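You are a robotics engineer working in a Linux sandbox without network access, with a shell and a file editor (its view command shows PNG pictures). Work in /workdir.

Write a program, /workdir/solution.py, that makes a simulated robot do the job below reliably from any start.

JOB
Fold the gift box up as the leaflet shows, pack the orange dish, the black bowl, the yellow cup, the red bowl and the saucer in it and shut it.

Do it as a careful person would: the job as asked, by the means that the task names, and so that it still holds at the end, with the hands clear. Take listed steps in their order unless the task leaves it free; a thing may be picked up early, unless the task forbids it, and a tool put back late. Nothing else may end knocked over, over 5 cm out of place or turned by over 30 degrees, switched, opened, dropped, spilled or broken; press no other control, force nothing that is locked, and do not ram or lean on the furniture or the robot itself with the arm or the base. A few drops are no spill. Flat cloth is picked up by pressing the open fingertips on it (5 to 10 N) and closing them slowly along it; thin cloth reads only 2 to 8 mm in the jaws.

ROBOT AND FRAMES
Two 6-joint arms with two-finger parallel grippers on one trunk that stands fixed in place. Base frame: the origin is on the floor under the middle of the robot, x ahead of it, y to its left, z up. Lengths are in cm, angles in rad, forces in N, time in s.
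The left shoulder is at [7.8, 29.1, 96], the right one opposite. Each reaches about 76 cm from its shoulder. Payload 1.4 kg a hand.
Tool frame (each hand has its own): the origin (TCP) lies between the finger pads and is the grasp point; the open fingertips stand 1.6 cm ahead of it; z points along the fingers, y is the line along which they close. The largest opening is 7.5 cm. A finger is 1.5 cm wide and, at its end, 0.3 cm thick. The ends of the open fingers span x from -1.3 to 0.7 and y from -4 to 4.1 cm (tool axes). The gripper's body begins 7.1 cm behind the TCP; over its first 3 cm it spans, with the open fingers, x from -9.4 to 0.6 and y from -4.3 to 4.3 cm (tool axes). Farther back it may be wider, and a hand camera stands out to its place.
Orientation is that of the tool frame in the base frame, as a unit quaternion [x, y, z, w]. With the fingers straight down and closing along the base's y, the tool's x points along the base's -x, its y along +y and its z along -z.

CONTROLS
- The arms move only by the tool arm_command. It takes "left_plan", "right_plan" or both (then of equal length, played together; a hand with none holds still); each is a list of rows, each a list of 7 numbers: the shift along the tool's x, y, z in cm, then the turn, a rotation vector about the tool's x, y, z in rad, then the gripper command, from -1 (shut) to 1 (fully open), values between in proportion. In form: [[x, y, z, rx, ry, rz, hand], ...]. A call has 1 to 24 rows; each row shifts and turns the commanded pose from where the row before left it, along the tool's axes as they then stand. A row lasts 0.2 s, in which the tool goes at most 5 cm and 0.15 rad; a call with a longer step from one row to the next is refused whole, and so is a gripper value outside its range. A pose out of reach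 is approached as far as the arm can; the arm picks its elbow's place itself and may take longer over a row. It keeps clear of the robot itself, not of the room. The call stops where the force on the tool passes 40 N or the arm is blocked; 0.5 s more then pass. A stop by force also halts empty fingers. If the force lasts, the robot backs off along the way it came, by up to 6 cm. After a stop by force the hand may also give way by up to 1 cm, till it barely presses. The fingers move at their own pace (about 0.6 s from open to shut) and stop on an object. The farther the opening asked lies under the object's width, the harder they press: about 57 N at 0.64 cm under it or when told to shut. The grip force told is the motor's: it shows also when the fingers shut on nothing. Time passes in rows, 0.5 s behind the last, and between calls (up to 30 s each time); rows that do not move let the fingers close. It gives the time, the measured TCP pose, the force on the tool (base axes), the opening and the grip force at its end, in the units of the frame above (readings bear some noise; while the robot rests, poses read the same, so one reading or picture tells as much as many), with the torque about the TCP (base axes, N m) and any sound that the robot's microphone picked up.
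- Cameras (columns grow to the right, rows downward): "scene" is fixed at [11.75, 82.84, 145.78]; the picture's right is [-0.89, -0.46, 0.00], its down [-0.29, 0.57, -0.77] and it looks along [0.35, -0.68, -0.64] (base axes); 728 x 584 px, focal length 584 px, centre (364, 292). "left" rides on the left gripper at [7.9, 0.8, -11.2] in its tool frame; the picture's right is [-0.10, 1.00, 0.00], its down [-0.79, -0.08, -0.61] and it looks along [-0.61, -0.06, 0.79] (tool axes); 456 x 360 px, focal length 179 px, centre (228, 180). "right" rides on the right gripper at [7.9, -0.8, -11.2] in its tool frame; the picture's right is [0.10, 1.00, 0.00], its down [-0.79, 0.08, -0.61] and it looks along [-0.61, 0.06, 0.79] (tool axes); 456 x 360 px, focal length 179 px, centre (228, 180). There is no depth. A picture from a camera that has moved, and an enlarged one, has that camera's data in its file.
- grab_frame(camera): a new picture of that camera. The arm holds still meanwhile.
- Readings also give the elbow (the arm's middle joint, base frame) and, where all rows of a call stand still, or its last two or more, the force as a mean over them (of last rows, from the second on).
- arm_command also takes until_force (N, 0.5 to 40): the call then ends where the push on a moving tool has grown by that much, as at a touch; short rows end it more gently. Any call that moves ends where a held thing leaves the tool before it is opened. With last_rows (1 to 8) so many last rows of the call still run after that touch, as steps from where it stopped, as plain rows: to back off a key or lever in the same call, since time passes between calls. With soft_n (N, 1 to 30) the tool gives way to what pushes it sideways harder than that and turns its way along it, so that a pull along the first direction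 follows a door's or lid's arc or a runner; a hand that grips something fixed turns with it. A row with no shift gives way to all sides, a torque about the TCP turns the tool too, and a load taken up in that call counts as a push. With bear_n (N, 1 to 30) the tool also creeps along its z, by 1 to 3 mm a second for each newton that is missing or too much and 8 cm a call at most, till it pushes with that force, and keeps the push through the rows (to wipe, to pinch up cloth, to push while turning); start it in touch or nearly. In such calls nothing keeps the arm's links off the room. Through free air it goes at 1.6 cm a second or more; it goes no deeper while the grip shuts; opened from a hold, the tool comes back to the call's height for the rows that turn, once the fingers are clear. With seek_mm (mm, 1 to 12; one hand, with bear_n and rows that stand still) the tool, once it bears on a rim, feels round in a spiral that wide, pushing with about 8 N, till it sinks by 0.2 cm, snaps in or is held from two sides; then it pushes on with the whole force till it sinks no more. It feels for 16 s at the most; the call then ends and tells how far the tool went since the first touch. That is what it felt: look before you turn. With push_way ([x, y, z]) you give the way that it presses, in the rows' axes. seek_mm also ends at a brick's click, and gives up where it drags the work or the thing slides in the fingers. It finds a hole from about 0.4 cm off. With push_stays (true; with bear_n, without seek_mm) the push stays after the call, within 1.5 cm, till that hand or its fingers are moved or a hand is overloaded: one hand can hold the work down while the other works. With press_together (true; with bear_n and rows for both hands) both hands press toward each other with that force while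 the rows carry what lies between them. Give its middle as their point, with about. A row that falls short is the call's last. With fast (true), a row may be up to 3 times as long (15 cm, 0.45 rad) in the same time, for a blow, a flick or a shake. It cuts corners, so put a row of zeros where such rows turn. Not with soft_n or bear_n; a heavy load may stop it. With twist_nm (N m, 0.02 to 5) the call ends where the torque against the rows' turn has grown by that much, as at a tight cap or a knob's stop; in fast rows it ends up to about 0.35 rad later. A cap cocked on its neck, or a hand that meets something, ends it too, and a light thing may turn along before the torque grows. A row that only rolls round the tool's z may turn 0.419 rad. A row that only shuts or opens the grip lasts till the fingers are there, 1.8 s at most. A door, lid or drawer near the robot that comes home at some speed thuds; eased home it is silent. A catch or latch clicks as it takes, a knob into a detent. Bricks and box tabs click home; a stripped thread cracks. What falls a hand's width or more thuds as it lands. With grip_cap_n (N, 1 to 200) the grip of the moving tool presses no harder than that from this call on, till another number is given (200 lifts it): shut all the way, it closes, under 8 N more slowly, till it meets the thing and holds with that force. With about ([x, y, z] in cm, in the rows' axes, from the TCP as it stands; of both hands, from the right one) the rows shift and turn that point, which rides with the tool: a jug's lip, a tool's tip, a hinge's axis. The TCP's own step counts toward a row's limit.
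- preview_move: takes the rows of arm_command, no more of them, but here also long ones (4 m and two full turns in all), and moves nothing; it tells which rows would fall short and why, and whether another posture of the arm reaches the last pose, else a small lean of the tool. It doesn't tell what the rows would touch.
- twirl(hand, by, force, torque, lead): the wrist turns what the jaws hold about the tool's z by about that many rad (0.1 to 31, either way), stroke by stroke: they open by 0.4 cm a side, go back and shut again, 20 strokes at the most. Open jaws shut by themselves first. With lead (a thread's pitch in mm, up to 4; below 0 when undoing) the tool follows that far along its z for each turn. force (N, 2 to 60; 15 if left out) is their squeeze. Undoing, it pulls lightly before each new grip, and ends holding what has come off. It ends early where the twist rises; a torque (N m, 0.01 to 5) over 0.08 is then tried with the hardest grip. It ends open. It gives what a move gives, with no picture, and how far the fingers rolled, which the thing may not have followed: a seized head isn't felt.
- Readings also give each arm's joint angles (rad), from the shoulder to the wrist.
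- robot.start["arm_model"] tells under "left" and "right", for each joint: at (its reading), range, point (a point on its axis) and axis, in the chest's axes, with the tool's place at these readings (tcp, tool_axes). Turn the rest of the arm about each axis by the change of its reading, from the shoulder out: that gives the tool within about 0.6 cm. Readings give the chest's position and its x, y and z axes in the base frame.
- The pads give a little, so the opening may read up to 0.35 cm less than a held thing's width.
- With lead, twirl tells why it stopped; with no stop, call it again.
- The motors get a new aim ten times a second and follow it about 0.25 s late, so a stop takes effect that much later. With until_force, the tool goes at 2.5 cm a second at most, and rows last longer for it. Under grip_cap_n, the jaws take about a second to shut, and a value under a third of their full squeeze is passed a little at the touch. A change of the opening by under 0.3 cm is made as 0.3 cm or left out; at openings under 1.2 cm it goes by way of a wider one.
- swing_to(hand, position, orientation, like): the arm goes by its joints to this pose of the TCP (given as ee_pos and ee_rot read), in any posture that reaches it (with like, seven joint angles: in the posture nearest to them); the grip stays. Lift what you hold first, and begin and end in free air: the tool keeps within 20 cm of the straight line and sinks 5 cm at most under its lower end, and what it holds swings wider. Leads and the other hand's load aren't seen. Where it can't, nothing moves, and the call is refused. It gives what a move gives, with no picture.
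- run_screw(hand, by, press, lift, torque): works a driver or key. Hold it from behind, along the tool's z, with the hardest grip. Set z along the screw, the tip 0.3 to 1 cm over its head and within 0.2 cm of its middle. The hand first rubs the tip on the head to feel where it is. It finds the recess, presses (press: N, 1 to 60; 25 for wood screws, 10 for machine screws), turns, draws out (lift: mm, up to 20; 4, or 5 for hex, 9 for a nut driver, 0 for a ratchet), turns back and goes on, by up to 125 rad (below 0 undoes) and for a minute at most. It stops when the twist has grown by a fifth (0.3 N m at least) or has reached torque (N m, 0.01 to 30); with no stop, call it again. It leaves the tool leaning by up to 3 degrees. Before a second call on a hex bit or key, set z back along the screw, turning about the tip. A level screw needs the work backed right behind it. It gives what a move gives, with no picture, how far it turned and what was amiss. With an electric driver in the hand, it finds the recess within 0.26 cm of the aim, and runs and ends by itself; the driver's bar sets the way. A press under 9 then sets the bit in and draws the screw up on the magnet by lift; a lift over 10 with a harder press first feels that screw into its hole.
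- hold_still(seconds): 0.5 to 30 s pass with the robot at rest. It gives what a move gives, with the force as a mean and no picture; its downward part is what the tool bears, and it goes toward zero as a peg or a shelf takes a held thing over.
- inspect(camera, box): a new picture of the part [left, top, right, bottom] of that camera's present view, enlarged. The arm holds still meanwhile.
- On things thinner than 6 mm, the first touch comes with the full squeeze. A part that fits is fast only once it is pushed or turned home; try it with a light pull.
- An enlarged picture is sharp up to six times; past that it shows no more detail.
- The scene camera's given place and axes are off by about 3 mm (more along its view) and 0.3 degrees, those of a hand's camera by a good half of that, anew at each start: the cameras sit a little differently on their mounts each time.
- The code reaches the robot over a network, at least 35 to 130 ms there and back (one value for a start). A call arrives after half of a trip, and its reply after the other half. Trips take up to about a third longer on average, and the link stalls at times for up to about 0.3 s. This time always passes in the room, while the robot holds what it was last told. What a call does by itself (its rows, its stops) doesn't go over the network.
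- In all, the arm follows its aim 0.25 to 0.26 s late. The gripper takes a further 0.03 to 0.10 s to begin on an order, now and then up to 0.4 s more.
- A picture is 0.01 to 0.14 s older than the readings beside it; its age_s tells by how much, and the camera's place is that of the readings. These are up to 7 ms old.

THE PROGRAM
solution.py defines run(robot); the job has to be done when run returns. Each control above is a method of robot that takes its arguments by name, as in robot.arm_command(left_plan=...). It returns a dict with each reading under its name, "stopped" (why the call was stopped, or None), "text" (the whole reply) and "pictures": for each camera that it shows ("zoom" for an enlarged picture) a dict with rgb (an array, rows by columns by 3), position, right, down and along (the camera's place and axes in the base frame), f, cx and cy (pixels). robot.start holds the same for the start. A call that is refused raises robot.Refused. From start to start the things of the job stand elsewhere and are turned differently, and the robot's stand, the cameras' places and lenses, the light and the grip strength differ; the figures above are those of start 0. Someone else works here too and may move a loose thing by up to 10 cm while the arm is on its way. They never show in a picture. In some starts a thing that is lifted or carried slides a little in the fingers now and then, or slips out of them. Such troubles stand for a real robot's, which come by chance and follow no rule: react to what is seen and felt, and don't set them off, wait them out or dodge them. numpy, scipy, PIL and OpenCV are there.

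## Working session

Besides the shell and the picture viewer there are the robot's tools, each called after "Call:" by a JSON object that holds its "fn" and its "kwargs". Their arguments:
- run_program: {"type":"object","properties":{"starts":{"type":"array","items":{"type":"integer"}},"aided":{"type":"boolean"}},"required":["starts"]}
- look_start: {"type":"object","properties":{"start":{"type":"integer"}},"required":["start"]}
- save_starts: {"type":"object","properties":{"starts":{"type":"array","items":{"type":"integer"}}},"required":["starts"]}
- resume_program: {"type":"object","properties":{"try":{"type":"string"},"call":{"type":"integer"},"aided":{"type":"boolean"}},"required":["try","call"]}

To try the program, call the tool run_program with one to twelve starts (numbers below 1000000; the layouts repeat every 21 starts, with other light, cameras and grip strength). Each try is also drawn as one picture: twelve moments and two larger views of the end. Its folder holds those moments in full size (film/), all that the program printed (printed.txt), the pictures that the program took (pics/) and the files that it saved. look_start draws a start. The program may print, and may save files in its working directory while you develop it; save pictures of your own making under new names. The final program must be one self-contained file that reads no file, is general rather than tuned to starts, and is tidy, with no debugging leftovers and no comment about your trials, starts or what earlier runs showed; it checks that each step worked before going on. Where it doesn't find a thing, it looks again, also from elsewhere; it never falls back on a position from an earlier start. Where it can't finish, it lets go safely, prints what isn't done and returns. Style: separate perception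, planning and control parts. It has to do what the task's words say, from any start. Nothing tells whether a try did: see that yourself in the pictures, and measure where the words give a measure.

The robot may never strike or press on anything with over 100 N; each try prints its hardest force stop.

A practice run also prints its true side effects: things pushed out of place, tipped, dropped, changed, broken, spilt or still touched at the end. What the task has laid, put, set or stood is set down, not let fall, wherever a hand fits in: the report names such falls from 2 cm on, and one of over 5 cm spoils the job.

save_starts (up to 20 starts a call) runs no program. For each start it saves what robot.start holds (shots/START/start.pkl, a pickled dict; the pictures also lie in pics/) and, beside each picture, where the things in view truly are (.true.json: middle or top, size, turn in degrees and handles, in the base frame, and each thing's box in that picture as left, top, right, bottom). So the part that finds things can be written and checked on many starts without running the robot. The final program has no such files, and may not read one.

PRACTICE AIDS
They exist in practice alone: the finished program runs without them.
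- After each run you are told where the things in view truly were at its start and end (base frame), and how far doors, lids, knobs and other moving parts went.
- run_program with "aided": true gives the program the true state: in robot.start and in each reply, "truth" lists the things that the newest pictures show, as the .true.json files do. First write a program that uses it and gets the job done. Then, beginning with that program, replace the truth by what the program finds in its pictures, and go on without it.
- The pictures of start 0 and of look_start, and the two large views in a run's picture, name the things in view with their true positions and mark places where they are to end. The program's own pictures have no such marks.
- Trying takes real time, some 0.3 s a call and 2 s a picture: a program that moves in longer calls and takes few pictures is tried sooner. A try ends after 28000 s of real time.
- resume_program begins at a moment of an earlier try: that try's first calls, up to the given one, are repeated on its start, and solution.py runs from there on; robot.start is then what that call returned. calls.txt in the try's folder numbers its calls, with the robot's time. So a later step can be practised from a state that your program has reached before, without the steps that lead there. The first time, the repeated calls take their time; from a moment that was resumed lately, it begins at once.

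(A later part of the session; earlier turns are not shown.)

```bash
cd /workdir; ls; wc -l src/*.py dev/*; cat src/a_head.py src/b_models.py
```

```text
__pycache__
dev
pics
runs
shots
solution.py
src
src_bak1
src_bak2
src_bak3
start0
tmp
    84 src/a_head.py
   356 src/b_models.py
   446 src/c_see.py
   136 src/c_see2.py
   822 src/d_plan.py
   388 src/d_plan2.py
   234 src/e_control.py
   640 src/f_job.py
    19 dev/base0.py
     3 dev/d.sh
   136 dev/dbg.py
   119 dev/dbg_old.py
    87 dev/exp.py
    49 dev/kin.py
     3 dev/l.sh
    19 dev/lib.py
     7 dev/mk.sh
    40 dev/off.py
    12 dev/pics.py
    22 dev/util.py
    17 dev/v.sh
  3639 total
"""Fold a mailer box from its flat blank, pack five dishes in it and shut it.

Parts: models (arm, hand, box), perception, planning, control and the job itself.
Lengths are in cm, forces in N and angles in rad unless a name or a comment says degrees.
"""
import itertools
import math
from collections import Counter

import cv2
import numpy as np
from scipy.ndimage import uniform_filter
from scipy.spatial import ConvexHull, cKDTree
from scipy.spatial.transform import Rotation

TABLE = 74.0
UP = np.array([0.0, 0.0, 1.0])
HANDS = {"left": 1.0, "right": -1.0}
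OTHER = {"left": "right", "right": "left"}
DEG = math.pi / 180
SQUARE = math.pi / 2


class Failed(Exception):
    """The job can't be finished."""


class Setback(Exception):
    """A step has gone wrong and has to be planned anew."""


class Changed(Setback):
    """Things aren't as the plan took them to be."""


def vec(*values):
    return np.array(values, float)


def unit(v):
    v = np.asarray(v, float)
    return v / np.linalg.norm(v)


def turn(rotvec):
    """Rotation matrix of a rotation vector."""
    return cv2.Rodrigues(np.asarray(rotvec, float))[0]


def rotvec_of(matrix):
    return Rotation.from_matrix(matrix).as_rotvec()


def rx(a):
    return turn((a, 0, 0))


def ry(a):
    return turn((0, a, 0))


def rz(a):
    return turn((0, 0, a))


def axes(z, x):
    """Orientation with the given z axis and its x axis as near to x as can be."""
    z = unit(z)
    x = unit(np.asarray(x, float) - np.dot(x, z) * z)
    return np.stack([x, np.cross(z, x), z], 1)


def dot(a, b):
    return (a * b).sum(-1)


def steps(first, last, step):
    """Evenly spaced values after first, up to last, at most a step apart."""
    return np.linspace(first, last, math.ceil(abs(last - first) / step + 1e-6) + 1)[1:]


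def wrap(a):
    return (a + math.pi) % (2 * math.pi) - math.pi


# ======================================================================================
# Models: the arm and the hand
# ======================================================================================

JOINT_LOW = vec(-2.583, -1.536, 0.39, -1.536, 0.035, -2.059)
JOINT_HIGH = vec(3.019, 2.059, 3.054, 1.536, 3.107, 2.059)
JOINT_STIFFNESS = vec(80, 80, 80, 10, 10, 10)               # N m / rad
JOINT_SLACK = vec(4.0, 17.0, 6.0, 11.0, 8.5, 5.0) / 1000    # lag that friction causes
UPPER_ARM = 26.4
FOREARM = math.hypot(24.5, 6.0)
FOREARM_KINK = math.atan2(6.0, 24.5)
WRIST_LINK = 7.4
WRIST_TO_TCP = vec(4.4, 0, 16.63)
FULL_OPENING = 7.5
TIP = vec(0.15, 0, 1.6)                                     # between the fingertips, tool frame
CAMERA_PLACE = vec(7.9, 0, -11.2)
CLEAR_SIGHT = vec(-0.38, 0, 0.92)                           # from the camera, past the fingertips


def arm_base(hand):
    return vec(6, 30 * HANDS[hand], 96)


def arm_plane(heading):
    """The outward and the sideways direction of an arm."""
    cos, sin = np.cos(heading), np.sin(heading)
    return np.stack([cos, sin, 0 * cos], -1), np.stack([-sin, cos, 0 * cos], -1)


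def arm_chain(hand, q):
    """TCP, tool orientation, and the shoulder, elbow and two wrist points, of one or many postures."""
    s = HANDS[hand]
    out, side = arm_plane(-s * q[..., 0])

    def ahead(pitch):
        return np.cos(pitch)[..., None] * out - np.sin(pitch)[..., None] * UP

    forearm = q[..., 1] + q[..., 2] - SQUARE
    hand_pitch = forearm + q[..., 3]
    shoulder = arm_base(hand) + 2 * out
    elbow = shoulder + UPPER_ARM * ahead(q[..., 1] - SQUARE)
    pitch = elbow + FOREARM * ahead(forearm - FOREARM_KINK)
    wrist = pitch + WRIST_LINK * ahead(hand_pitch)
    yaw, roll = s * (q[..., 4:5] - SQUARE), -s * q[..., 5:6]
    z = np.cos(yaw) * ahead(hand_pitch) + np.sin(yaw) * side
    y = (np.cos(roll) * (np.cos(yaw) * side - np.sin(yaw) * ahead(hand_pitch))
         + np.sin(roll) * ahead(hand_pitch - SQUARE))
    rot = np.stack([np.cross(y, z), y, z], -1)
    return wrist + rot @ WRIST_TO_TCP, rot, (shoulder, elbow, pitch, wrist)


def forward(hand, q):
    return arm_chain(hand, q)[:2]


def inverse(hand, tcp, rot):
    """Joint angles for one or many tool poses; NaN beyond the arm's length."""
    s = HANDS[hand]
    d = tcp - rot @ WRIST_TO_TCP - arm_base(hand)
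    heading = np.arctan2(d[..., 1], d[..., 0])
    out, side = arm_plane(heading)
    y, z = rot[..., 1], rot[..., 2]
    pitch = wrap(np.arctan2(-z[..., 2], dot(z, out)) - SQUARE) + SQUARE
    yaw = np.arcsin(np.clip(dot(z, side), -1, 1))
    cos, sin = np.cos(pitch), np.sin(pitch)
    roll = np.arctan2(dot(y, out) * sin + y[..., 2] * cos,
                      dot(y, side) * np.cos(yaw) + (y[..., 2] * sin - dot(y, out) * cos) * np.sin(yaw))
    far, up = dot(d, out) - 2 - WRIST_LINK * cos, d[..., 2] + WRIST_LINK * sin
    c = (far ** 2 + up ** 2 - UPPER_ARM ** 2 - FOREARM ** 2) / (2 * UPPER_ARM * FOREARM)
    bend = np.arccos(np.where(np.abs(c) <= 1, c, np.nan))
    q2 = np.arctan2(far, up) - np.arctan2(FOREARM * np.sin(bend), UPPER_ARM + FOREARM * c)
    q3 = bend + FOREARM_KINK
    return np.stack([-s * heading, q2, q3, pitch - (q2 + q3 - SQUARE), SQUARE + s * yaw, -s * roll], -1)


def joint_margin(q):
    """Distance of the nearest joint from its limit; negative when the pose is out of reach."""
    return np.nan_to_num(np.minimum(q - JOINT_LOW, JOINT_HIGH - q).min(-1), nan=-1.0)


def jacobian(hand, q, point):
    """Velocity of a point riding on the tool (cm) and the tool's spin, per joint (6 x 6)."""
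    s = HANDS[hand]
    _, rot, (shoulder, elbow, pitch, wrist) = arm_chain(hand, q)
    side = arm_plane(-s * q[..., 0])[1]
    across = np.cross(wrist - pitch, side) / WRIST_LINK
    spin = np.stack([0 * side - s * UP, side, side, side, s * across, -s * rot[..., 2]], -2)
    at = np.stack([0 * side + arm_base(hand), shoulder, elbow, pitch, wrist, wrist], -2)
    return np.concatenate([np.cross(spin, point[..., None, :] - at), spin], -1).swapaxes(-1, -2)


def give(hand, q, point, force, moment):
    """How far the soft joints have to be commanded beyond q to exert a load (moment in N cm)."""
    load = np.concatenate([force, moment], -1)
    return dot(jacobian(hand, q, point).swapaxes(-1, -2), load[..., None, :]) / 100 / JOINT_STIFFNESS


def corners(xs, ys, zs):
    return np.array([(x, y, z) for x in xs for y in ys for z in zs], float)


def hand_hulls(opening):
    """The hand as convex point sets in its tool frame: two fingers of four parts, body and camera."""
    sections = [(1.6, -0.4, 0.25), (-1.0, -3.0, 1.0), (-3.4, -5.6, 2.1), (-5.0, -9.6, 2.6),
                (-7.1, -9.6, 2.2)]              # along a finger: z, least x, thickness
    hulls = []
    for side in (-1, 1):
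        rings = [corners((x, 0.7), (side * opening / 2, side * (opening / 2 + t)), (z,))
                 for z, x, t in sections]
        hulls += [np.vstack(pair) for pair in zip(rings, rings[1:])]
    hulls.append(corners((-9.4, 0.7), (-4.4, 4.4), (-7.1, -10.1)))
    hulls.append(np.array([(3.0 * math.cos(a) - 4.4, 3.0 * math.sin(a), z)
                           for a in np.arange(8) * math.pi / 4 for z in (-10, -20)]))
    hulls.append(corners((-1.5, 7.0), (-1.5, 1.5), (-12.2, -13.8)))
    hulls.append(corners((6.6, 10.0), (-2.2, 2.2), (-10.3, -13.8)))
    return hulls


def lowest_tip(tcp, rot, opening):
    return tcp[2] + (np.vstack(hand_hulls(opening)[:8:4]) @ rot[2]).min()


def wrist_motor(hand, q, pitch, wrist):
    """The far end of the motor that stands out from the wrist."""
    return wrist + np.cross(wrist - pitch, arm_plane(-HANDS[hand] * q[..., 0])[1])


def link_hulls(hand, q):
    """Upper arm, forearm, wrist and its motor as convex point sets in the base frame."""
    joints = arm_chain(hand, q)[2]
    joints += (wrist_motor(hand, q, *joints[2:]),)
    ball = np.vstack([np.eye(3), -np.eye(3), corners((-1, 1), (-1, 1), (-1, 1)) * 0.6])
    return [np.vstack([a + ball * radius, b + ball * radius])
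            for a, b, radius in zip(joints, joints[1:], (6.5, 6.5, 4.5, 3.4))]


HAND_BALLS = np.array([(0, 0, 0.3, 1.3), (-1.8, 0, -2.6, 2.6), (-2, 2, -7.6, 3.4), (-2, -2, -7.6, 3.4),
                       (-7, 2, -7.6, 3.4), (-7, -2, -7.6, 3.4), (-4.4, 0, -12, 3.4), (-4.4, 0, -17, 3.8),
                       (3, 0, -13, 1.9), (8.3, 0, -12, 2.8)])


def arm_balls(hand, q, opening=0.0):
    """Centres and radii of balls that stand for the arm in one or many postures."""
    tcp, rot, (shoulder, elbow, pitch, wrist) = arm_chain(hand, q)
    spread = vec(0, opening / 2, 0, 0)
    balls = np.vstack([HAND_BALLS[:2] - spread, HAND_BALLS[:2] + spread, HAND_BALLS[2:]])
    motor = wrist_motor(hand, q, pitch, wrist)
    centres = [tcp + rot @ ball[:3] for ball in balls] + [motor, (motor + wrist) / 2, wrist, pitch]
    centres += [pitch + k / 4 * (elbow - pitch) for k in (1, 2, 3, 4)]
    centres += [elbow + k / 3 * (shoulder - elbow) for k in (1, 2)]
    return np.stack(centres, -2), np.concatenate([balls[:, 3], [3, 3.2, 4.2, 4.5, 5, 5.5, 6, 6.5, 6.5, 6.5]])


# ======================================================================================
# Models: the box
# ======================================================================================
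# Box frame: origin on the table under the middle of the floor, y toward the lid, z up.
# "Near" panels lie at negative x, "far" ones at positive x.  A crease reads 0 when flat.

CARD = 0.3
TABLE_FRICTION = 0.4
CREASE_STRENGTH = 1.2           # N cm for each cm of a crease that yields
CREASE_YIELD = 13 * DEG         # a crease keeps nothing of a fold up to this angle
CREASE_KEEPS = 0.655            # and about this share of what goes beyond it


class Panel:
    def __init__(self, name, parent, hinge, outward, outline):
        self.name, self.parent = name, parent
        self.hinge = vec(*hinge, 0)
        self.outward = vec(*outward, 0)
        self.axis = np.cross(self.outward, UP)
        self.outline = np.array(outline, float)
        self.length = float(((self.outline - hinge) @ outward).max())
        self.strength = CREASE_STRENGTH * np.ptp((self.outline - hinge) @ self.axis[:2])


def mirrored(half):
    return half + [(-x, y) for x, y in half[::-1]]


def blank_panels():
    """The panels of the blank as it lies flat, parents first."""
    panels = [
        Panel("floor", None, (0, 0), (0, 1), mirrored([(8.15, -8.67), (8.15, 8.66)])),
        Panel("front wall", "floor", (0, -8.67), (0, -1), mirrored([(8.33, -8.67), (8.33, -13.77)])),
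        Panel("wall top", "front wall", (0, -13.77), (0, -1), mirrored([(7.9, -13.77), (7.9, -14.45)])),
        Panel("inner wall", "wall top", (0, -14.45), (0, -1),
              mirrored([(7.9, -14.45), (7.6, -19.33), (6.25, -19.33), (6.1, -19.65), (2.9, -19.65),
                        (2.75, -19.33)])),
        Panel("back wall", "floor", (0, 8.66), (0, 1), mirrored([(8.17, 8.66), (8.17, 13.74)])),
        Panel("lid", "back wall", (0, 13.74), (0, 1), mirrored([(7.7, 13.74), (7.7, 30.05)])),
        Panel("flap", "lid", (0, 30.05), (0, 1), mirrored([(7.25, 30.05), (6.05, 34.3)])),
    ]
    for side, s in (("near", -1), ("far", 1)):
        for name, parent, hinge, outward, outline in (
                ("side", "floor", (8.15, 0), (1, 0),
                 [(8.15, -8.32), (13.27, -8.32), (13.27, 8.32), (8.15, 8.32)]),
                ("front ear", side + " side", (10.8, -8.32), (0, -1),
                 [(8.48, -8.32), (13.07, -8.32), (13.07, -12.35), (12.1, -14.3), (8.48, -14.3)]),
                ("back ear", side + " side", (10.8, 8.32), (0, 1),
                 [(8.48, 8.32), (13.07, 8.32), (13.07, 12.2), (12.1, 14.1), (8.48, 14.1)]),
                ("wing", "lid", (7.7, 22), (1, 0),
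                 [(7.7, 29.38), (12.0, 27.75), (12.0, 19.1), (11.1, 17.3), (10.3, 16.05),
                  (9.44, 15.1), (8.6, 14.6), (7.7, 14.44)])):
            panels.append(Panel(f"{side} {name}", parent, (s * hinge[0], hinge[1]),
                                (s * outward[0], outward[1]), [(s * x, y) for x, y in outline]))
    return {p.name: p for p in panels}


PANELS = blank_panels()
NAMES = list(PANELS)
SLOTS = [[(s * x, y) for x, y in ((2.67, -7.8), (6.34, -7.8), (6.34, -8.25), (2.67, -8.25))]
         for s in (-1, 1)]


def creases_of(name):
    return ["wall top", "inner wall"] if name == "inner wall" else [name]


def kept_angle(peak):
    """The angle that a panel springs back to from its farthest fold."""
    return CREASE_KEEPS * max(0.0, peak - CREASE_YIELD)


def crease_moment(name, angle, rest):
    """What it takes to hold a panel at an angle, when it lay at rest at another."""
    return PANELS[name].strength * min(1.0, (angle - rest) / (rest / CREASE_KEEPS + CREASE_YIELD - rest))


class Box:
    """Where the box stands, how far each crease is folded, whether the tabs are home and what lies where in it."""

    def __init__(self, x, y, yaw, angles=None, locked=False, contents=()):
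        self.x, self.y, self.yaw = x, y, yaw
        self.angles = dict(angles or dict.fromkeys(NAMES[1:], 0.0))
        self.locked, self.contents = locked, dict(contents)

    @property
    def place(self):
        return vec(self.x, self.y, self.yaw)

    def copy(self, **changes):
        box = self.placed(*self.place)
        box.angles.update(changes)
        return box

    def fold(self, name):
        """A panel's angle; the inner wall's is taken over both creases at the top of the front wall."""
        return sum(self.angles[crease] for crease in creases_of(name))

    def folded(self, name, angle):
        return self.copy(**dict.fromkeys(creases_of(name), angle / len(creases_of(name))))

    def placed(self, x, y, yaw):
        return Box(x, y, yaw, self.angles, self.locked, self.contents)

    @property
    def rot(self):
        return rz(self.yaw)

    def point(self, local):
        return vec(self.x, self.y, TABLE) + self.rot @ np.asarray(local, float)

    def local(self, point):
        return (np.asarray(point, float) - vec(self.x, self.y, TABLE)) @ self.rot

    def frames(self):
        """Per panel (R, t), taking points of the flat blank's middle plane to the base frame."""
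        frames = {"floor": (self.rot, vec(self.x, self.y, TABLE + CARD / 2))}
        for name in NAMES[1:]:
            panel = PANELS[name]
            rot, shift = frames[panel.parent]
            own = turn(panel.axis * self.angles[name])
            frames[name] = (rot @ own, shift + rot @ (panel.hinge - own @ panel.hinge))
        return frames

    def hinge(self, name):
        """A crease's middle, its axis, and the outward and upward ways of its panel at angle 0."""
        panel = PANELS[name]
        rot, shift = self.frames()[panel.parent]
        return rot @ panel.hinge + shift, rot @ panel.axis, rot @ panel.outward, rot[:, 2]


def inside(outline, points):
    """Which of the 2-d points lie in the polygon."""
    a, b = outline[None], np.roll(outline, -1, 0)[None]
    x, y = points[:, :1], points[:, 1:2]
    spans = (a[..., 1] > y) != (b[..., 1] > y)
    cross = a[..., 0] + (y - a[..., 1]) * (b[..., 0] - a[..., 0]) / (b[..., 1] - a[..., 1] + 1e-12)
    return (spans & (x < cross)).sum(1) % 2 == 1


def card_samples(spacing=1.1):
    """Points all over the flat blank, with the index of the panel that each lies on."""
    rows = []
    for k, panel in enumerate(PANELS.values()):
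        low, high = panel.outline.min(0), panel.outline.max(0)
        grid = np.array(list(itertools.product(np.arange(low[0] + 0.6, high[0], spacing),
                                               np.arange(low[1] + 0.6, high[1], spacing))))
        rim = [a + (b - a) * part for a, b in zip(panel.outline, np.roll(panel.outline, -1, 0))
               for part in steps(0, 1, 0.7 / np.linalg.norm(b - a))]
        rows += [(k, x, y, 0) for x, y in (*grid[inside(panel.outline, grid)], *rim)]
    rows = np.array(rows)
    return rows[:, 0].astype(int), rows[:, 1:]


CARD_PANEL, CARD_POINT = card_samples()


def card_points(box):
    frames = box.frames()
    rots, shifts = (np.array([frames[name][k] for name in NAMES]) for k in (0, 1))
    return np.einsum("nij,nj->ni", rots[CARD_PANEL], CARD_POINT) + shifts[CARD_PANEL]


# ======================================================================================
# Models: the dishes and the leaflet
# ======================================================================================

class Dish:
    """A round dish.  Its colour is log(R / G), log(B / G) and the log of its brightness over the table's."""

    def __init__(self, name, diameter, height, foot, colour, spread):
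        self.name, self.radius, self.height = name, diameter / 2, height
        self.colour, self.spread = vec(*colour), vec(*spread)
        self.flare = math.atan2((diameter - foot) / 2, height)
        circle = arm_plane(np.arange(20) * math.pi / 10)[0]
        self.points = np.vstack([circle * self.radius + height * UP, circle * foot / 2,
                                 circle * (0.3 * diameter + 0.2 * foot) + height / 2 * UP])


DISHES = {dish.name: dish for dish in (
    Dish("orange dish", 5.0, 1.9, 3.2, (0.57, -0.5, -0.2), (0.14, 0.14, 0.35)),
    Dish("black bowl", 4.4, 2.0, 2.4, (0.08, -0.08, -0.95), (0.07, 0.07, 0.4)),
    Dish("yellow cup", 4.0, 2.2, 3.5, (0.29, -0.87, -0.35), (0.1, 0.25, 0.45)),
    Dish("red bowl", 4.8, 2.0, 2.8, (0.84, -0.18, -0.45), (0.2, 0.09, 0.35)),
    Dish("saucer", 5.4, 1.6, 4.0, (0.08, -0.14, 0.46), (0.05, 0.05, 0.22)))}


class Leaflet:
    """A board that leans back on a stand."""

    WIDTH, HEIGHT, LEAN, DEPTH = 42.6, 30.0, 30 * DEG, 17.0

    def __init__(self, x, y, yaw):
        self.foot, self.rot = vec(x, y, TABLE), rz(yaw) @ ry(self.LEAN)
        sides = (-self.WIDTH / 2, self.WIDTH / 2)
        self.hull = self.foot + np.vstack([corners((0,), sides, (0, self.HEIGHT)) @ self.rot.T,
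                                           corners((self.DEPTH,), sides, (0,)) @ rz(yaw).T])

    def distance(self, points):
        local = (points - self.foot) @ self.rot
        return np.linalg.norm(local - np.clip(local, (0, -self.WIDTH / 2, 0), (self.DEPTH, self.WIDTH / 2, self.HEIGHT)),
                              axis=-1)
```

```bash
cd /workdir; cat src/d_plan.py
```

```text
# ======================================================================================
# Planning: the hand's poses for each operation
# ======================================================================================

NO_FORCE = np.zeros(3)
DOWN = axes(-UP, (-1, 0, 0))        # fingers down, camera toward the robot


class Goal:
    """Where a point of the tool is truly to be, and the force it is to exert there."""

    def __init__(self, point, rot, at=TIP, opening=None, force=NO_FORCE, moment=NO_FORCE):
        self.point, self.rot, self.at = np.asarray(point, float), rot, np.asarray(at, float)
        self.opening, self.force, self.moment = opening, np.asarray(force, float), np.asarray(moment, float)

    @property
    def tcp(self):
        return self.point - self.rot @ self.at

    def but(self, shift=NO_FORCE, **changes):
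        values = {**vars(self), **changes}
        values["point"] = values["point"] + shift
        return Goal(**values)

    def backed(self, distance):
        return self.but(-distance * self.rot[:, 2])

    def toward(self, other, part):
        """The goal a part of the way to another one."""
        start = self.tcp + self.rot @ other.at
        moment = self.moment + np.cross(self.point - start, self.force)
        return Goal(start + part * (other.point - start),
                    self.rot @ turn(part * rotvec_of(self.rot.T @ other.rot)), other.at,
                    other.opening, self.force + part * (other.force - self.force), moment + part * (other.moment - moment))


def unloaded(goal):
    return goal.but(force=NO_FORCE, moment=NO_FORCE)


class Section:
    """The cross-section of a crease at a place along it, with a hand that stands across it.

    The hand can be either way round (flip), lean along the crease and roll about it.
    """

    def __init__(self, box, name, along, flip, lean, roll=0.0):
        at, self.axis, self.out, self.up = box.hinge(name)
        self.name, self.rest, self.roll = name, box.angles[name], roll
        self.origin = at + along * self.axis
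        self.length = INNER_WALL_DEPTH if name == "inner wall" else PANELS[name].length
        self.upright = turn(self.out * lean) @ axes(-self.up, flip * self.axis)
        self.outer = vec(0, np.sign(self.upright[:, 1] @ self.out), 0)
        self.corner = 0.5 * abs(math.sin(lean))         # a leaning fingertip's corner is lower by this

    def spin(self, angle):
        return turn(self.axis * angle)

    def on_panel(self, angle, out, up=0.0):
        return self.origin + self.spin(angle) @ (out * self.out + up * self.up)

    def edge(self, angle):
        """The outer corner of the panel's free edge."""
        return self.on_panel(angle, self.length, -CARD / 2)

    @property
    def span(self):
        """How far out the edge lies when the panel is at rest."""
        return (self.edge(self.rest) - self.origin) @ self.out

    def pinch(self, angle, width, opening, press=0.0, thrust=0.0, beside=0.0):
        """One fingertip on the card near the crease, the other width away at the edge, turned with the panel."""
        foot = self.span + beside - width
        height = CARD / 2 + max(0.0, foot) * math.tan(self.rest)
        level = -math.atan2(height + CARD / 2, width)
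        spin = self.spin(angle - self.rest)
        point = self.origin + spin @ (foot * self.out + (height + self.corner) * self.up)
        force = -press * UP - thrust * self.out
        moment = crease_moment(self.name, angle, self.rest) * self.axis + np.cross(self.origin - point, force)
        return Goal(point, spin @ self.spin(level) @ self.upright, TIP - self.outer * width / 2, opening, force, moment)

    def fork(self, angle, bite, press=0.0, inner_gap=0.0, outer_gap=0.0):
        """The jaws astride the panel, holding it at an angle unless there are gaps."""
        roll = max(0.0, angle - SQUARE)
        slant = angle - roll
        width = (bite * math.cos(slant) + CARD) / math.sin(slant)
        opening = min(width + inner_gap + outer_gap, FULL_OPENING)
        tip = self.edge(angle) + self.spin(roll) @ ((outer_gap - opening / 2) * self.out
                                                    + (self.corner - bite) * self.up)
        if inner_gap:
            return Goal(tip, self.spin(roll) @ self.upright, TIP, opening)
        moment = crease_moment(self.name, angle, self.rest) * self.axis + np.cross(tip - self.origin, press * UP)
        return Goal(tip, self.spin(roll) @ self.upright, TIP, max(0.0, width - 0.35), -press * UP, moment)

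    def clamp(self, angle, foot, roll, press, thrust, gap=0.0):
        """One fingertip on the card a foot inside the crease, the other finger holding the panel over at an angle."""
        low, slant = CARD / 2 + 0.25 * math.sin(roll), angle - roll
        if slant < SQUARE:
            width = self.length * math.cos(slant) + CARD / 2 + foot * math.cos(roll) - low * math.sin(roll)
        else:
            width = (CARD / 2 + foot * math.sin(angle) + low * math.cos(angle)) / math.sin(slant)
        width = min(width + gap, FULL_OPENING)
        point = self.origin - foot * self.out + (low + self.corner) * self.up
        moment = crease_moment(self.name, angle, self.rest) * self.axis
        return Goal(point, self.spin(roll) @ self.upright, TIP - self.outer * width / 2, width,
                    -press * UP - thrust * self.out, moment)

    def grip(self, angle, out, opening=0.0):
        """The jaws flat on the panel's faces, their tips that far out from the crease."""
        moment = 0.0 if opening else crease_moment(self.name, angle, self.rest)
        return Goal(self.on_panel(angle, out), self.spin(angle - SQUARE) @ self.upright, TIP, opening,
                    moment=moment * self.axis)


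INNER_WALL_DEPTH = 4.88         # between the tabs
LEANS = np.arange(-40, 41, 10) * DEG


class Task:
    """Something for one hand to do, in one of several styles.

    goals() gives the hand's main poses and shapes() the box's at each of them, touched the panels
    that the fingers may meet, and support() the points that need the table under them.  The planner
    sets way, and holder if the other hand has to hold the box.
    """

    name, touched, hands = "box", [], tuple(HANDS)
    holding = way = holder = None
    brush = 0.0         # how far the hand may push the card aside
    shifts = ()         # other places that the box takes meanwhile, in its own frame

    def __str__(self):
        return f"{type(self).__name__.lower()} the {self.name}"

    def shapes(self, box):
        return [box]

    def support(self, box, style):
        return [box.point((0, 0, 0))]

    def ready(self, goal, distance):
        """Where the hand waits before its first goal."""
        return unloaded(goal).but(distance * UP)


class Hold(Task):
    """Presses the box onto the table with shut fingers."""

    opening, hover = 0.0, 1.0

    def __init__(self, spots, press):
        self.spots, self.press = spots, press

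    def ready(self, goal, distance):
        return unloaded(goal).but(distance * UP, opening=self.opening)

    def styles(self, box):
        leans = [vec(0, 0, 0)] + [rz(a) @ vec(22 * DEG, 0, 0) for a in np.arange(8) * 45 * DEG]
        lying = card_points(box.placed(0, 0, 0))
        lying = cKDTree(lying[lying[:, 2] < TABLE + 0.4, :2])
        spots = [spot for spot in self.spots if lying.query(spot)[0] < 0.9]
        return itertools.product(spots, leans, np.arange(6) * 60 * DEG)

    def awkwardness(self, style):
        return 0.5 * np.linalg.norm(style[1])

    def support(self, box, style):
        return [box.point((*style[0], 0))]

    def goals(self, box, style):
        spot, lean, spin = style
        rot = box.rot @ turn(lean) @ axes(-UP, rz(spin)[:, 0])
        return [Goal(box.point((*spot, CARD)), rot, TIP, 0.0, -self.press * UP)]


class Steady(Hold):
    """Keeps the box from sliding and tipping, with the front wall between the jaws."""

    touched = ["front wall", "wall top", "inner wall", "near front ear", "far front ear"]
    opening, hover = 2.6, 0.0

    def __init__(self, press=8.0):
        super().__init__([(x, -8.33) for x in (-4, 0, 4)], press)

    def styles(self, box):
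        return itertools.product(self.spots, [vec(0, lean, 0) for lean in LEANS], (0, math.pi))

    def goals(self, box, style):
        spot, lean, spin = style
        rot = box.rot @ turn(lean) @ axes(-UP, rz(spin)[:, 0])
        return [Goal(box.point((*spot, 3.4)), rot, TIP, 0.0, -self.press * UP)]


class Drag(Hold):
    """Slides and turns the blank along a path of places: one hand presses on its front part, the other on the lid."""

    holding = Hold([(0, 18), (-4, 27), (4, 27)], 9.0)
    path = None

    def __init__(self):
        super().__init__([(0, -12), (-4, -4), (4, -4), (0, 2)], 9.0)


class Slide(Steady):
    """Does the same for the box, holding it by the finished front wall."""

    path = None

    def __init__(self):
        super().__init__(3.0)


class Fold(Task):
    """Takes a panel to a peak angle."""

    def __init__(self, name, peak):
        self.name, self.peak = name, peak
        self.panel = panel = PANELS[name]
        rim = (panel.outline - panel.hinge[:2]) @ np.column_stack([panel.outward[:2], panel.axis[:2]])
        edge = rim[rim[:, 0] > rim[:, 0].max() - 0.01, 1]
        self.places = (-1.5, 0, 1.5) if name == "inner wall" else np.linspace(edge.min() + 2.5, edge.max() - 2.5, 3)

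    def section(self, box, style):
        return Section(box, self.name, *style)

    def angles(self, box):
        return np.linspace(box.fold(self.name), self.peak, 4)

    def shapes(self, box):
        return [box.folded(self.name, angle) for angle in self.angles(box)]

    def outcome(self, box):
        return box.folded(self.name, max(box.fold(self.name), kept_angle(self.peak)))

    @property
    def touched(self):
        return creases_of(self.name)

    def styles(self, box):
        return itertools.product(self.places, (1, -1), LEANS)

    def awkwardness(self, style):
        return abs(style[2]) + 0.02 * abs(style[0])


class Prise(Fold):
    """Lifts a panel off the table: one fingertip catches in the crease, the other takes the edge, the hand rolls."""

    PRESS, THRUST, SQUEEZE, ROLL = 19.0, 4.0, 16.0, 44 * DEG

    def __init__(self, name, box):
        super().__init__(name, box.fold(name) + self.ROLL)

    def styles(self, box):
        return itertools.product(self.places, (1, -1), LEANS[2:-2], self.ROLL - vec(0, 6, 12, 18) * DEG)

    def awkwardness(self, style):
        return 3 * abs(style[2]) + 0.02 * abs(style[0]) + 7 * (self.ROLL - style[3])

    def support(self, box, style):
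        crease = self.section(box, style)
        return [crease.origin, crease.edge(0) + crease.out]

    def angles(self, box):
        return [box.fold(self.name), self.peak]

    def outcome(self, box):
        return box.copy(**{self.name: box.angles[self.name] + 18 * DEG})

    def goals(self, box, style):
        crease = self.section(box, style)
        return [self.landing(crease, 1.0), self.rolled(crease, crease.rest + crease.roll)]

    def landing(self, crease, gap):
        """Both fingertips pressed down; the outer one bears a third of it, on the table a gap away from the edge."""
        width = crease.span + 1.6 * gap - 0.15
        goal = crease.pinch(crease.rest, width, width - 0.1, self.PRESS, (1 - gap) * self.THRUST / 2, gap)
        return goal.but(moment=goal.moment - self.PRESS / 3 * width * crease.axis)

    def rolled(self, crease, angle):
        eased = ((angle - crease.rest) / self.ROLL) ** 2
        return crease.pinch(angle, crease.span - 0.25, crease.span - 1.2, self.PRESS - 5 * eased, self.THRUST * (1 - eased))


class Bend(Fold):
    """Folds a raised panel with one hand: the jaws close astride its edge and roll about the crease."""

    PRESS = 8.0

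    def support(self, box, style):
        crease = self.section(box, style)
        return [crease.origin + k * crease.axis for k in (-2, 2)]

    def bite(self, crease):
        return float(np.clip((crease.edge(crease.rest) - crease.origin) @ crease.up - 0.2, 1.3, 2.6))

    def angles(self, box):
        return [max(box.fold(self.name), 20 * DEG), min(SQUARE, self.peak), self.peak]

    def goals(self, box, style):
        crease = self.section(box, style)
        first, *others = self.angles(box)
        return [crease.fork(first, self.bite(crease), 0, 0.7, 0.7)] + [
            crease.fork(angle, self.bite(crease), self.PRESS) for angle in others]


class Flatten(Fold):
    """Folds an upright panel far over, so that it stays upright: one fingertip presses inside it, and the jaws close."""

    PRESS, THRUST = 18.0, 3.5

    def styles(self, box):
        return itertools.product(self.places, (1, -1), LEANS[1:-1], vec(28, 36, 45) * DEG)

    def awkwardness(self, style):
        return abs(style[2]) + 0.02 * abs(style[0]) + 2 * (45 * DEG - style[3])

    def support(self, box, style):
        crease = self.section(box, style)
        return [crease.origin, crease.origin - self.foot(crease) * crease.out]

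    def foot(self, crease):
        """As far in as the jaws open, and as lets the outer fingertip stay on the panel."""
        return min(FULL_OPENING - 0.75 - crease.length * math.cos(crease.rest - 6 * DEG),
                   ((crease.length - 0.6) * math.sin(self.peak - crease.roll) - 0.25) / math.sin(crease.roll))

    def goal(self, crease, foot, angle, gap=0.0):
        roll = float(np.interp(angle / DEG, (65, 115), (6 * DEG, crease.roll)))
        thrust = self.THRUST * crease_moment(self.name, angle, crease.rest) / self.panel.strength
        return crease.clamp(angle, foot, roll, self.PRESS, thrust, gap)

    def stroke(self, crease, foot):
        """Goals up to the peak, as far apart as the jaws' least step."""
        goals = [self.goal(crease, foot, self.peak)]
        for angle in steps(self.peak, crease.rest, DEG):
            goal = self.goal(crease, foot, angle)
            if goal.opening > goals[-1].opening + 0.31:
                goals.append(goal)
        return goals[::-1]

    def goals(self, box, style):
        crease = self.section(box, style)
        foot, (first, *others) = self.foot(crease), self.angles(box)
        return [self.goal(crease, foot, first, 0.6)] + [self.goal(crease, foot, angle) for angle in others]


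class Swing(Fold):
    """Folds an ear: the jaws take it from above and turn about its upright crease."""

    OUT, BITE, AHEAD = 4.2, 1.6, 22 * DEG
    PRESS = 4.0         # down on the folded ear, to leave the side upright
    holding = Hold([(-4, -4), (4, -4), (-4, 4), (4, 4), (0, 17), (0, 25), (-5, -12.3), (0, -12.3), (5, -12.3)], 14.0)

    def styles(self, box):
        upward = np.sign(box.hinge(self.name)[1][2])
        return itertools.product([upward * (2.27 - self.BITE)], (1, -1), upward * SQUARE + LEANS[2:-2])

    def awkwardness(self, style):
        return abs(abs(style[2]) - SQUARE)

    def goals(self, box, style):
< truncated lines 364-440 >
... -1.5, 0))] + others


class Break(Fold):
    """Folds the narrow wall top, which wouldn't give before the inner wall does, in jaws that reach down to its crease."""

    touched = Raise.touched
    TILT, FRONT = 45 * DEG, 30 * DEG

    def __init__(self):
        super().__init__("inner wall", SQUARE + self.TILT - self.FRONT)

    def styles(self, box):
        return itertools.product(self.places, (1, -1), LEANS[2:-2])

    def support(self, box, style):
        return [box.point((x, -8, 0)) for x in (-4, 4)]

    def outcome(self, box):
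        return with_front(box, 45, 52, 18)

    def shape(self, box, angle):
        front = np.interp(angle, (self.peak - 25 * DEG, self.peak), (box.fold("front wall"), self.FRONT))
        return box.copy(**{"front wall": front, "wall top": angle - box.angles["inner wall"]})

    def shapes(self, box):
        return [self.shape(box, angle) for angle in self.angles(box)]

    def goal(self, box, style, angle):
        """The inner fingertip just under the crease, the jaws at an angle to the front wall."""
        shape = self.shape(box, angle)
        crease = Section(shape, "wall top", *style)
        moment = 26.0 * min(1.0, (angle - box.fold("inner wall")) / (10 * DEG))
        depth = np.interp(angle / DEG, (40, 80), (0.55, 0.15))
        return Goal(crease.origin + CARD / 2 * crease.up - depth * crease.out + crease.corner * UP,
                    crease.spin(angle - SQUARE) @ crease.upright, TIP - crease.outer * 0.3, 0.0,
                    -moment / 5.1 / math.cos(shape.fold("front wall")) * UP, moment * crease.axis)

    def astride(self, box, style, angle, opening):
        return unloaded(self.goal(box, style, angle)).but(opening=opening)

    def goals(self, box, style):
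        first, *others = self.angles(box)
        return [self.astride(box, style, first, 2.2)] + [self.goal(box, style, angle) for angle in others]


class Tuck(Raise):
    """Rolls the inner wall over the ears with one finger, then pinches both walls till the tabs are home."""

    holding = Hold([(0, 4), (-3.5, 4), (3.5, 4), (0, 11), (0, 17)], 16.0)
    OUT = 2.9
    RESULTS = (90, 78, 101, 3), (52, 52, 25, 7), (52, 50, 62, 7)        # tucked in, or sprung back

    def __init__(self):
        super().__init__(3 * SQUARE)

    def stages(self, box):
        front, top, inner = self.rest(box)
        return [(front, top, inner, 1, 0), (75, top + 10, inner + 8, 3, 1.5), (88, top + 22, inner + 14, 3, 4),
                (90, 92, 55, 2, 6), (90, 85, 95, 0, 7)]

    def roll(self, angle):
        return float(np.interp(angle / DEG, (200, 255), (self.ROLL, 0)))

    def opening(self, angle, snug):
        return float(np.interp(angle / DEG, (172, 192), (5.6, snug)))

    def outcome(self, box):
        return with_front(box, 90, 74, 105)

    def pinch(self, box, style, height, width, press):
        """The inner fingertip at a height, a width away from the front wall's face."""
        goal = self.goal(box, style, self.peak)
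        point = box.point((box.local(goal.point)[0], width - 8.82, height + 0.5 * abs(math.sin(style[2]))))
        return Goal(point, goal.rot, TIP + np.sign(goal.at - TIP) * width / 2, width, -press * UP)


class Seat(Fold):
    """Presses on the top of the front wall till the tabs click home."""

    touched = Raise.touched
    HEIGHT = 5.4

    def __init__(self):
        super().__init__("inner wall", math.pi)

    def styles(self, box):
        return itertools.product((-3, 0, 3), (1, -1), LEANS[2:-2])

    def support(self, box, style):
        return [box.point((style[0], -8, 0))]

    def shapes(self, box):
        return [box]

    def outcome(self, box):
        box = with_front(box, 90, 90, 90)
        box.locked = True
        return box

    def goals(self, box, style):
        along, flip, lean = style
        return [Goal(box.point((along, -8.15, self.HEIGHT)), box.rot @ ry(lean) @ axes(-UP, (0, flip, 0)),
                     TIP, 0.0, -20 * UP)]


class Lift(Fold):
    """Begins to fold the back wall up, lifting the lid by its flap."""

    holding = Steady()
    touched = ["flap"]
    OUT, FLEX = 2.0, 6 * DEG

    def __init__(self, peak=46 * DEG):
        super().__init__("back wall", peak)

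    def styles(self, box):
        return itertools.product((-3, 0, 3), (1, -1), LEANS)

    def outcome(self, box):
        return box.copy(**{"back wall": 13 * DEG, "lid": 5 * DEG})

    def shape(self, box, angle):
        flex = self.FLEX * min(1.0, (angle - box.fold("back wall")) / (13 * DEG))
        return box.copy(**{"back wall": angle, "lid": box.fold("lid") + flex})

    def shapes(self, box):
        return [self.shape(box, angle) for angle in self.angles(box)]

    def goal(self, box, style, angle, opening=0.0):
        flap = Section(self.shape(box, angle), "flap", *style)
        goal = flap.grip(flap.rest, self.OUT, opening)
        return goal if opening else goal.but(force=1.2 * flap.up)

    def goals(self, box, style):
        first, *others = self.angles(box)
        return [self.goal(box, style, first, 2.4)] + [self.goal(box, style, angle) for angle in others]

    def ready(self, goal, distance):
        return unloaded(goal).backed(distance)


class Push(Fold):
    """Pushes the lifted lid up with shut fingers, which folds the back wall."""

    holding = Steady()
    touched = ["lid", "flap"]

    def __init__(self, peak=100 * DEG):
        super().__init__("lid", peak)

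    def styles(self, box):
        return itertools.product((-3, 0, 3), (1, -1), LEANS[1:-1], vec(-33, -45) * DEG)

    def rest(self, box):
        """The lid's angle to the table."""
        return box.fold("back wall") + box.fold("lid")

    def outcome(self, box):
        return box.copy(**{"back wall": 46 * DEG, "lid": 8 * DEG})

    def shape(self, box, angle):
        back = min(SQUARE, box.fold("back wall") + 0.85 * (angle - self.rest(box)))
        return box.copy(**{"back wall": back, "lid": angle - back})

    def angles(self, box):
        return np.linspace(self.rest(box), self.peak, 3)

    def shapes(self, box):
        return [self.shape(box, angle) for angle in self.angles(box)]

    def goal(self, box, style, angle):
        """The fingers' side against the lid's end at first, their tips on its face later."""
        wall = Section(box, "back wall", *style)
        corner = self.shape(box, angle).hinge("flap")[0] + style[0] * wall.axis
        finger = wall.spin(max(angle, SQUARE + wall.roll))
        bite = np.interp(angle / DEG, (120, 150), (3.2, 5.5))
        return Goal(corner - finger @ (bite * wall.out + (CARD + wall.corner) * UP), wall.spin(wall.roll) @ wall.upright,
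                    TIP, 0.0, 1.5 * wall.spin(angle)[:, 2])

    def goals(self, box, style):
        first, *others = [self.goal(box, style, angle) for angle in self.angles(box)]
        return [first.but(-unit(first.force))] + others

    def ready(self, goal, distance):
        return unloaded(goal).backed(distance)


class Shoehorn(Steady):
    """Holds the front wall and leans away from the lid, so that the flap lands on the inner finger.

    As the hand rolls up again, that finger guides the flap in behind the wall.
    """

    touched = Steady.touched + ["flap"]
    WIDE, STEEP = 48 * DEG, 24 * DEG

    def styles(self, box):
        return itertools.product([(x, -8.33) for x in (-3.5, 0, 3.5)], [vec(0, lean, 0) for lean in LEANS[2:-2]],
                                 (0, math.pi))

    def leaning(self, box, style, lean, slack=0.0, press=0.0):
        """The outer fingertip stays on the wall's face, and the inner finger lies on its top."""
        upright = super().goals(box, style)[0].rot
        opening = 0.98 * math.cos(lean) + 1.9 * math.sin(lean) + slack
        outer = vec(0, -np.sign(upright[:, 1] @ box.rot[:, 1]), 0)
        return Goal(box.point((style[0][0], -8.82, 3.45)), turn(box.rot[:, 0] * lean) @ upright,
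                    TIP + outer * opening / 2, opening, -press * UP)

    def goals(self, box, style):
        wide, steep = (self.leaning(box, style, lean) for lean in (self.WIDE, self.STEEP))
        return 3 * super().goals(box, style) + [wide, wide, steep, wide.backed(4)]


class Shut(Push):
    """Pushes the raised lid over and down."""

    holding = Shoehorn()
    UPRIGHT = 118 * DEG         # up to here the lid would tip the box if that weren't held fast
    LANDED, GUIDED = 157 * DEG, 170 * DEG

    def __init__(self):
        super().__init__(math.pi)

    def outcome(self, box):
        return box.copy(**{"back wall": SQUARE, "lid": SQUARE, "flap": SQUARE})

    def angles(self, box):
        first = self.rest(box)
        return [first, max(first, 95 * DEG), max(first, self.UPRIGHT), 138 * DEG, self.LANDED, 166 * DEG, self.peak]


class Grasp(Task):
    """Has the jaws round a dish that stands at one of some spots, given in the box frame.

    The hand leans toward a heading, about the line along which it closes.
    """

    BITE = 1.1          # of the fingertips beyond the rim

    def __init__(self, name, spots, spare):
        self.name, self.dish, self.spots = name, DISHES[name], spots
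        self.width = 2 * self.dish.radius
        self.opening = min(FULL_OPENING, self.width + spare)

    def styles(self, box):
        return itertools.product(self.spots, np.arange(24) * 15 * DEG, vec(-8, 0, 12, 24, 32, 40) * DEG)

    def grip(self, style):
        """What can't change while the dish is held."""
        return style[2]

    def awkwardness(self, style):
        return abs(style[2])

    def goal(self, centre, heading, lean):
        """The pads at the rim of a dish whose foot is at a point of the base frame."""
        return Goal(centre + (self.dish.height - 0.1) * UP, rz(heading) @ ry(-lean) @ DOWN,
                    TIP - self.BITE * vec(0.3, 0, 1), self.opening)

    def goals(self, box, style):
        goal = self.goal(box.point(style[0]), box.yaw + style[1], *style[2:])
        return [goal, goal.but(7 * UP)]


class Nip(Grasp):
    """Has the jaws astride the wall of a dish, which lets the hand lean farther."""

    def __init__(self, name, spots, leans):
        super().__init__(name, spots, 0.0)
        self.width, self.opening, self.leans = 0.3, 1.9, leans

    def styles(self, box):
        return itertools.product(self.spots, np.arange(24) * 15 * DEG, self.leans, (1, -1))

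    def grip(self, style):
        return style[3]

    def goal(self, centre, heading, lean, flip):
        rim = centre + rz(heading) @ vec(0.15 - self.dish.radius, 0, self.dish.height)
        bite = (self.dish.height - 0.15 - (self.opening / 2 + 0.25) * math.sin(48 * DEG)) / math.cos(48 * DEG)
        return Goal(rim, rz(heading) @ ry(-lean) @ axes(-UP, (0, flip, 0)), TIP - bite * UP, self.opening)


class Park(Grasp):
    """Puts a dish, which is taken in a way that the planner sets, somewhere else on the table."""

    taken = None

    def __init__(self, name, spots):
        super().__init__(name, spots, 1.5)

    def taking(self, box, centre):
        spot = box.local(centre)
        return Grasp(self.name, [spot], 1.2 if box.locked and np.abs(spot[:2]).max() < 8 else 2.6)


class Draw(Nip):
    """Brings a far dish nearer, holding it by its wall."""

    taken = None

    def __init__(self, name, spots):
        super().__init__(name, spots, [DISHES[name].flare])

    def taking(self, box, centre):
        return Nip(self.name, [box.local(centre)], vec(40, 48, 56) * DEG)


class Pack(Park):
    """Puts a dish in a free corner of the box, or the last one in the middle."""

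    MIDDLE, HALF = vec(0, 0.5), vec(6.3, 7.0)       # of the floor that the wings and the flap leave free
    LAST = list(DISHES)[-1]
    brush = 0.4

    def __init__(self, name, box):
        radius = DISHES[name].radius
        corner = unit(self.HALF - radius) * (radius + DISHES[self.LAST].radius + 0.8)
        slots = [vec(0, 0)] if name == self.LAST else [corner * (x, y) for x in (-1, 1) for y in (-1, 1)]
        self.dish = DISHES[name]
        spots = sorted((self.eased(self.MIDDLE + slot, box) for slot in slots), key=lambda row: -row[0])
        Grasp.__init__(self, name, [spot for gap, spot in spots if gap > min(0.1, spots[0][0] - 0.1)], 0.7)

    def gaps(self, spots, box):
        """How clear of the other dishes and of the floor's rim the dish is at some spots."""
        gaps = np.minimum((self.HALF + 0.6 - np.abs(spots[:, :2] - self.MIDDLE)).min(1) - self.dish.radius, 0.6)
        for name, centre in box.contents.items():
            gaps = np.minimum(gaps, np.linalg.norm(spots - centre, axis=1) - self.dish.radius - DISHES[name].radius)
        return gaps

    def eased(self, slot, box):
        """The best gap and its spot, at or near a slot."""
        spots = level_grid(vec(*slot, CARD), (1.6, 1.61), 0.2).reshape(-1, 3)
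        gaps = self.gaps(spots, box)
        best = np.argmax(gaps - 0.2 * np.linalg.norm(spots[:, :2] - slot, axis=1))
        return gaps[best], spots[best]

    def outcome(self, box):
        box = box.copy()
        box.contents[self.name] = min(self.spots, key=lambda spot: (spot[1], spot[0]))
        return box


def next_task(box, attempts):
    """What the leaflet and the packing ask for next; None when the box is shut."""
    angle = {name: value / DEG for name, value in box.angles.items()}
    ears = [f"{side} {end} ear" for end in ("front", "back") for side in ("near", "far")]

    def erect(name, least, peak):
        """A panel that keeps springing back too far is folded farther each time, and less is asked of it."""
        if angle[name] < 13:
            return Prise(name, box)
        if angle[name] < 48:
            return Bend(name, 112 * DEG)
        again = min(attempts[f"flatten the {name}"], 4)
        return Flatten(name, min(peak + 3 * again, 174) * DEG) if angle[name] < least - again else None

    def steps_in_order():
        if not box.locked:
            if angle["front wall"] < 30:
                yield erect("near side", 0, 0)
                if box.fold("inner wall") < 9 * DEG:
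                    yield Prise("inner wall", box)
                least = 83 if max(angle[ear] for ear in ears) < 40 else 70
                yield from (erect(side, least, 156) for side in ("far side", "near side"))
                yield from (Swing(ear, 148 * DEG) for ear in ears if angle[ear] < 72)
                yield Raise()
            if box.fold("inner wall") < 45 * DEG:
                yield Break()
            yield Tuck() if box.fold("inner wall") < 155 * DEG else Seat()
        lid = angle["back wall"] + angle["lid"]
        if lid < 8:
            yield from (erect(wing, 88, 168) for wing in ("near wing", "far wing"))
            yield erect("flap", 66, 132)
            yield Lift()
        if lid < 36:
            yield Push()
        yield from (Pack(name, box) for name in DISHES if name not in box.contents)
        if lid < 172:
            yield Shut()

    return next(filter(None, steps_in_order()), None)
```

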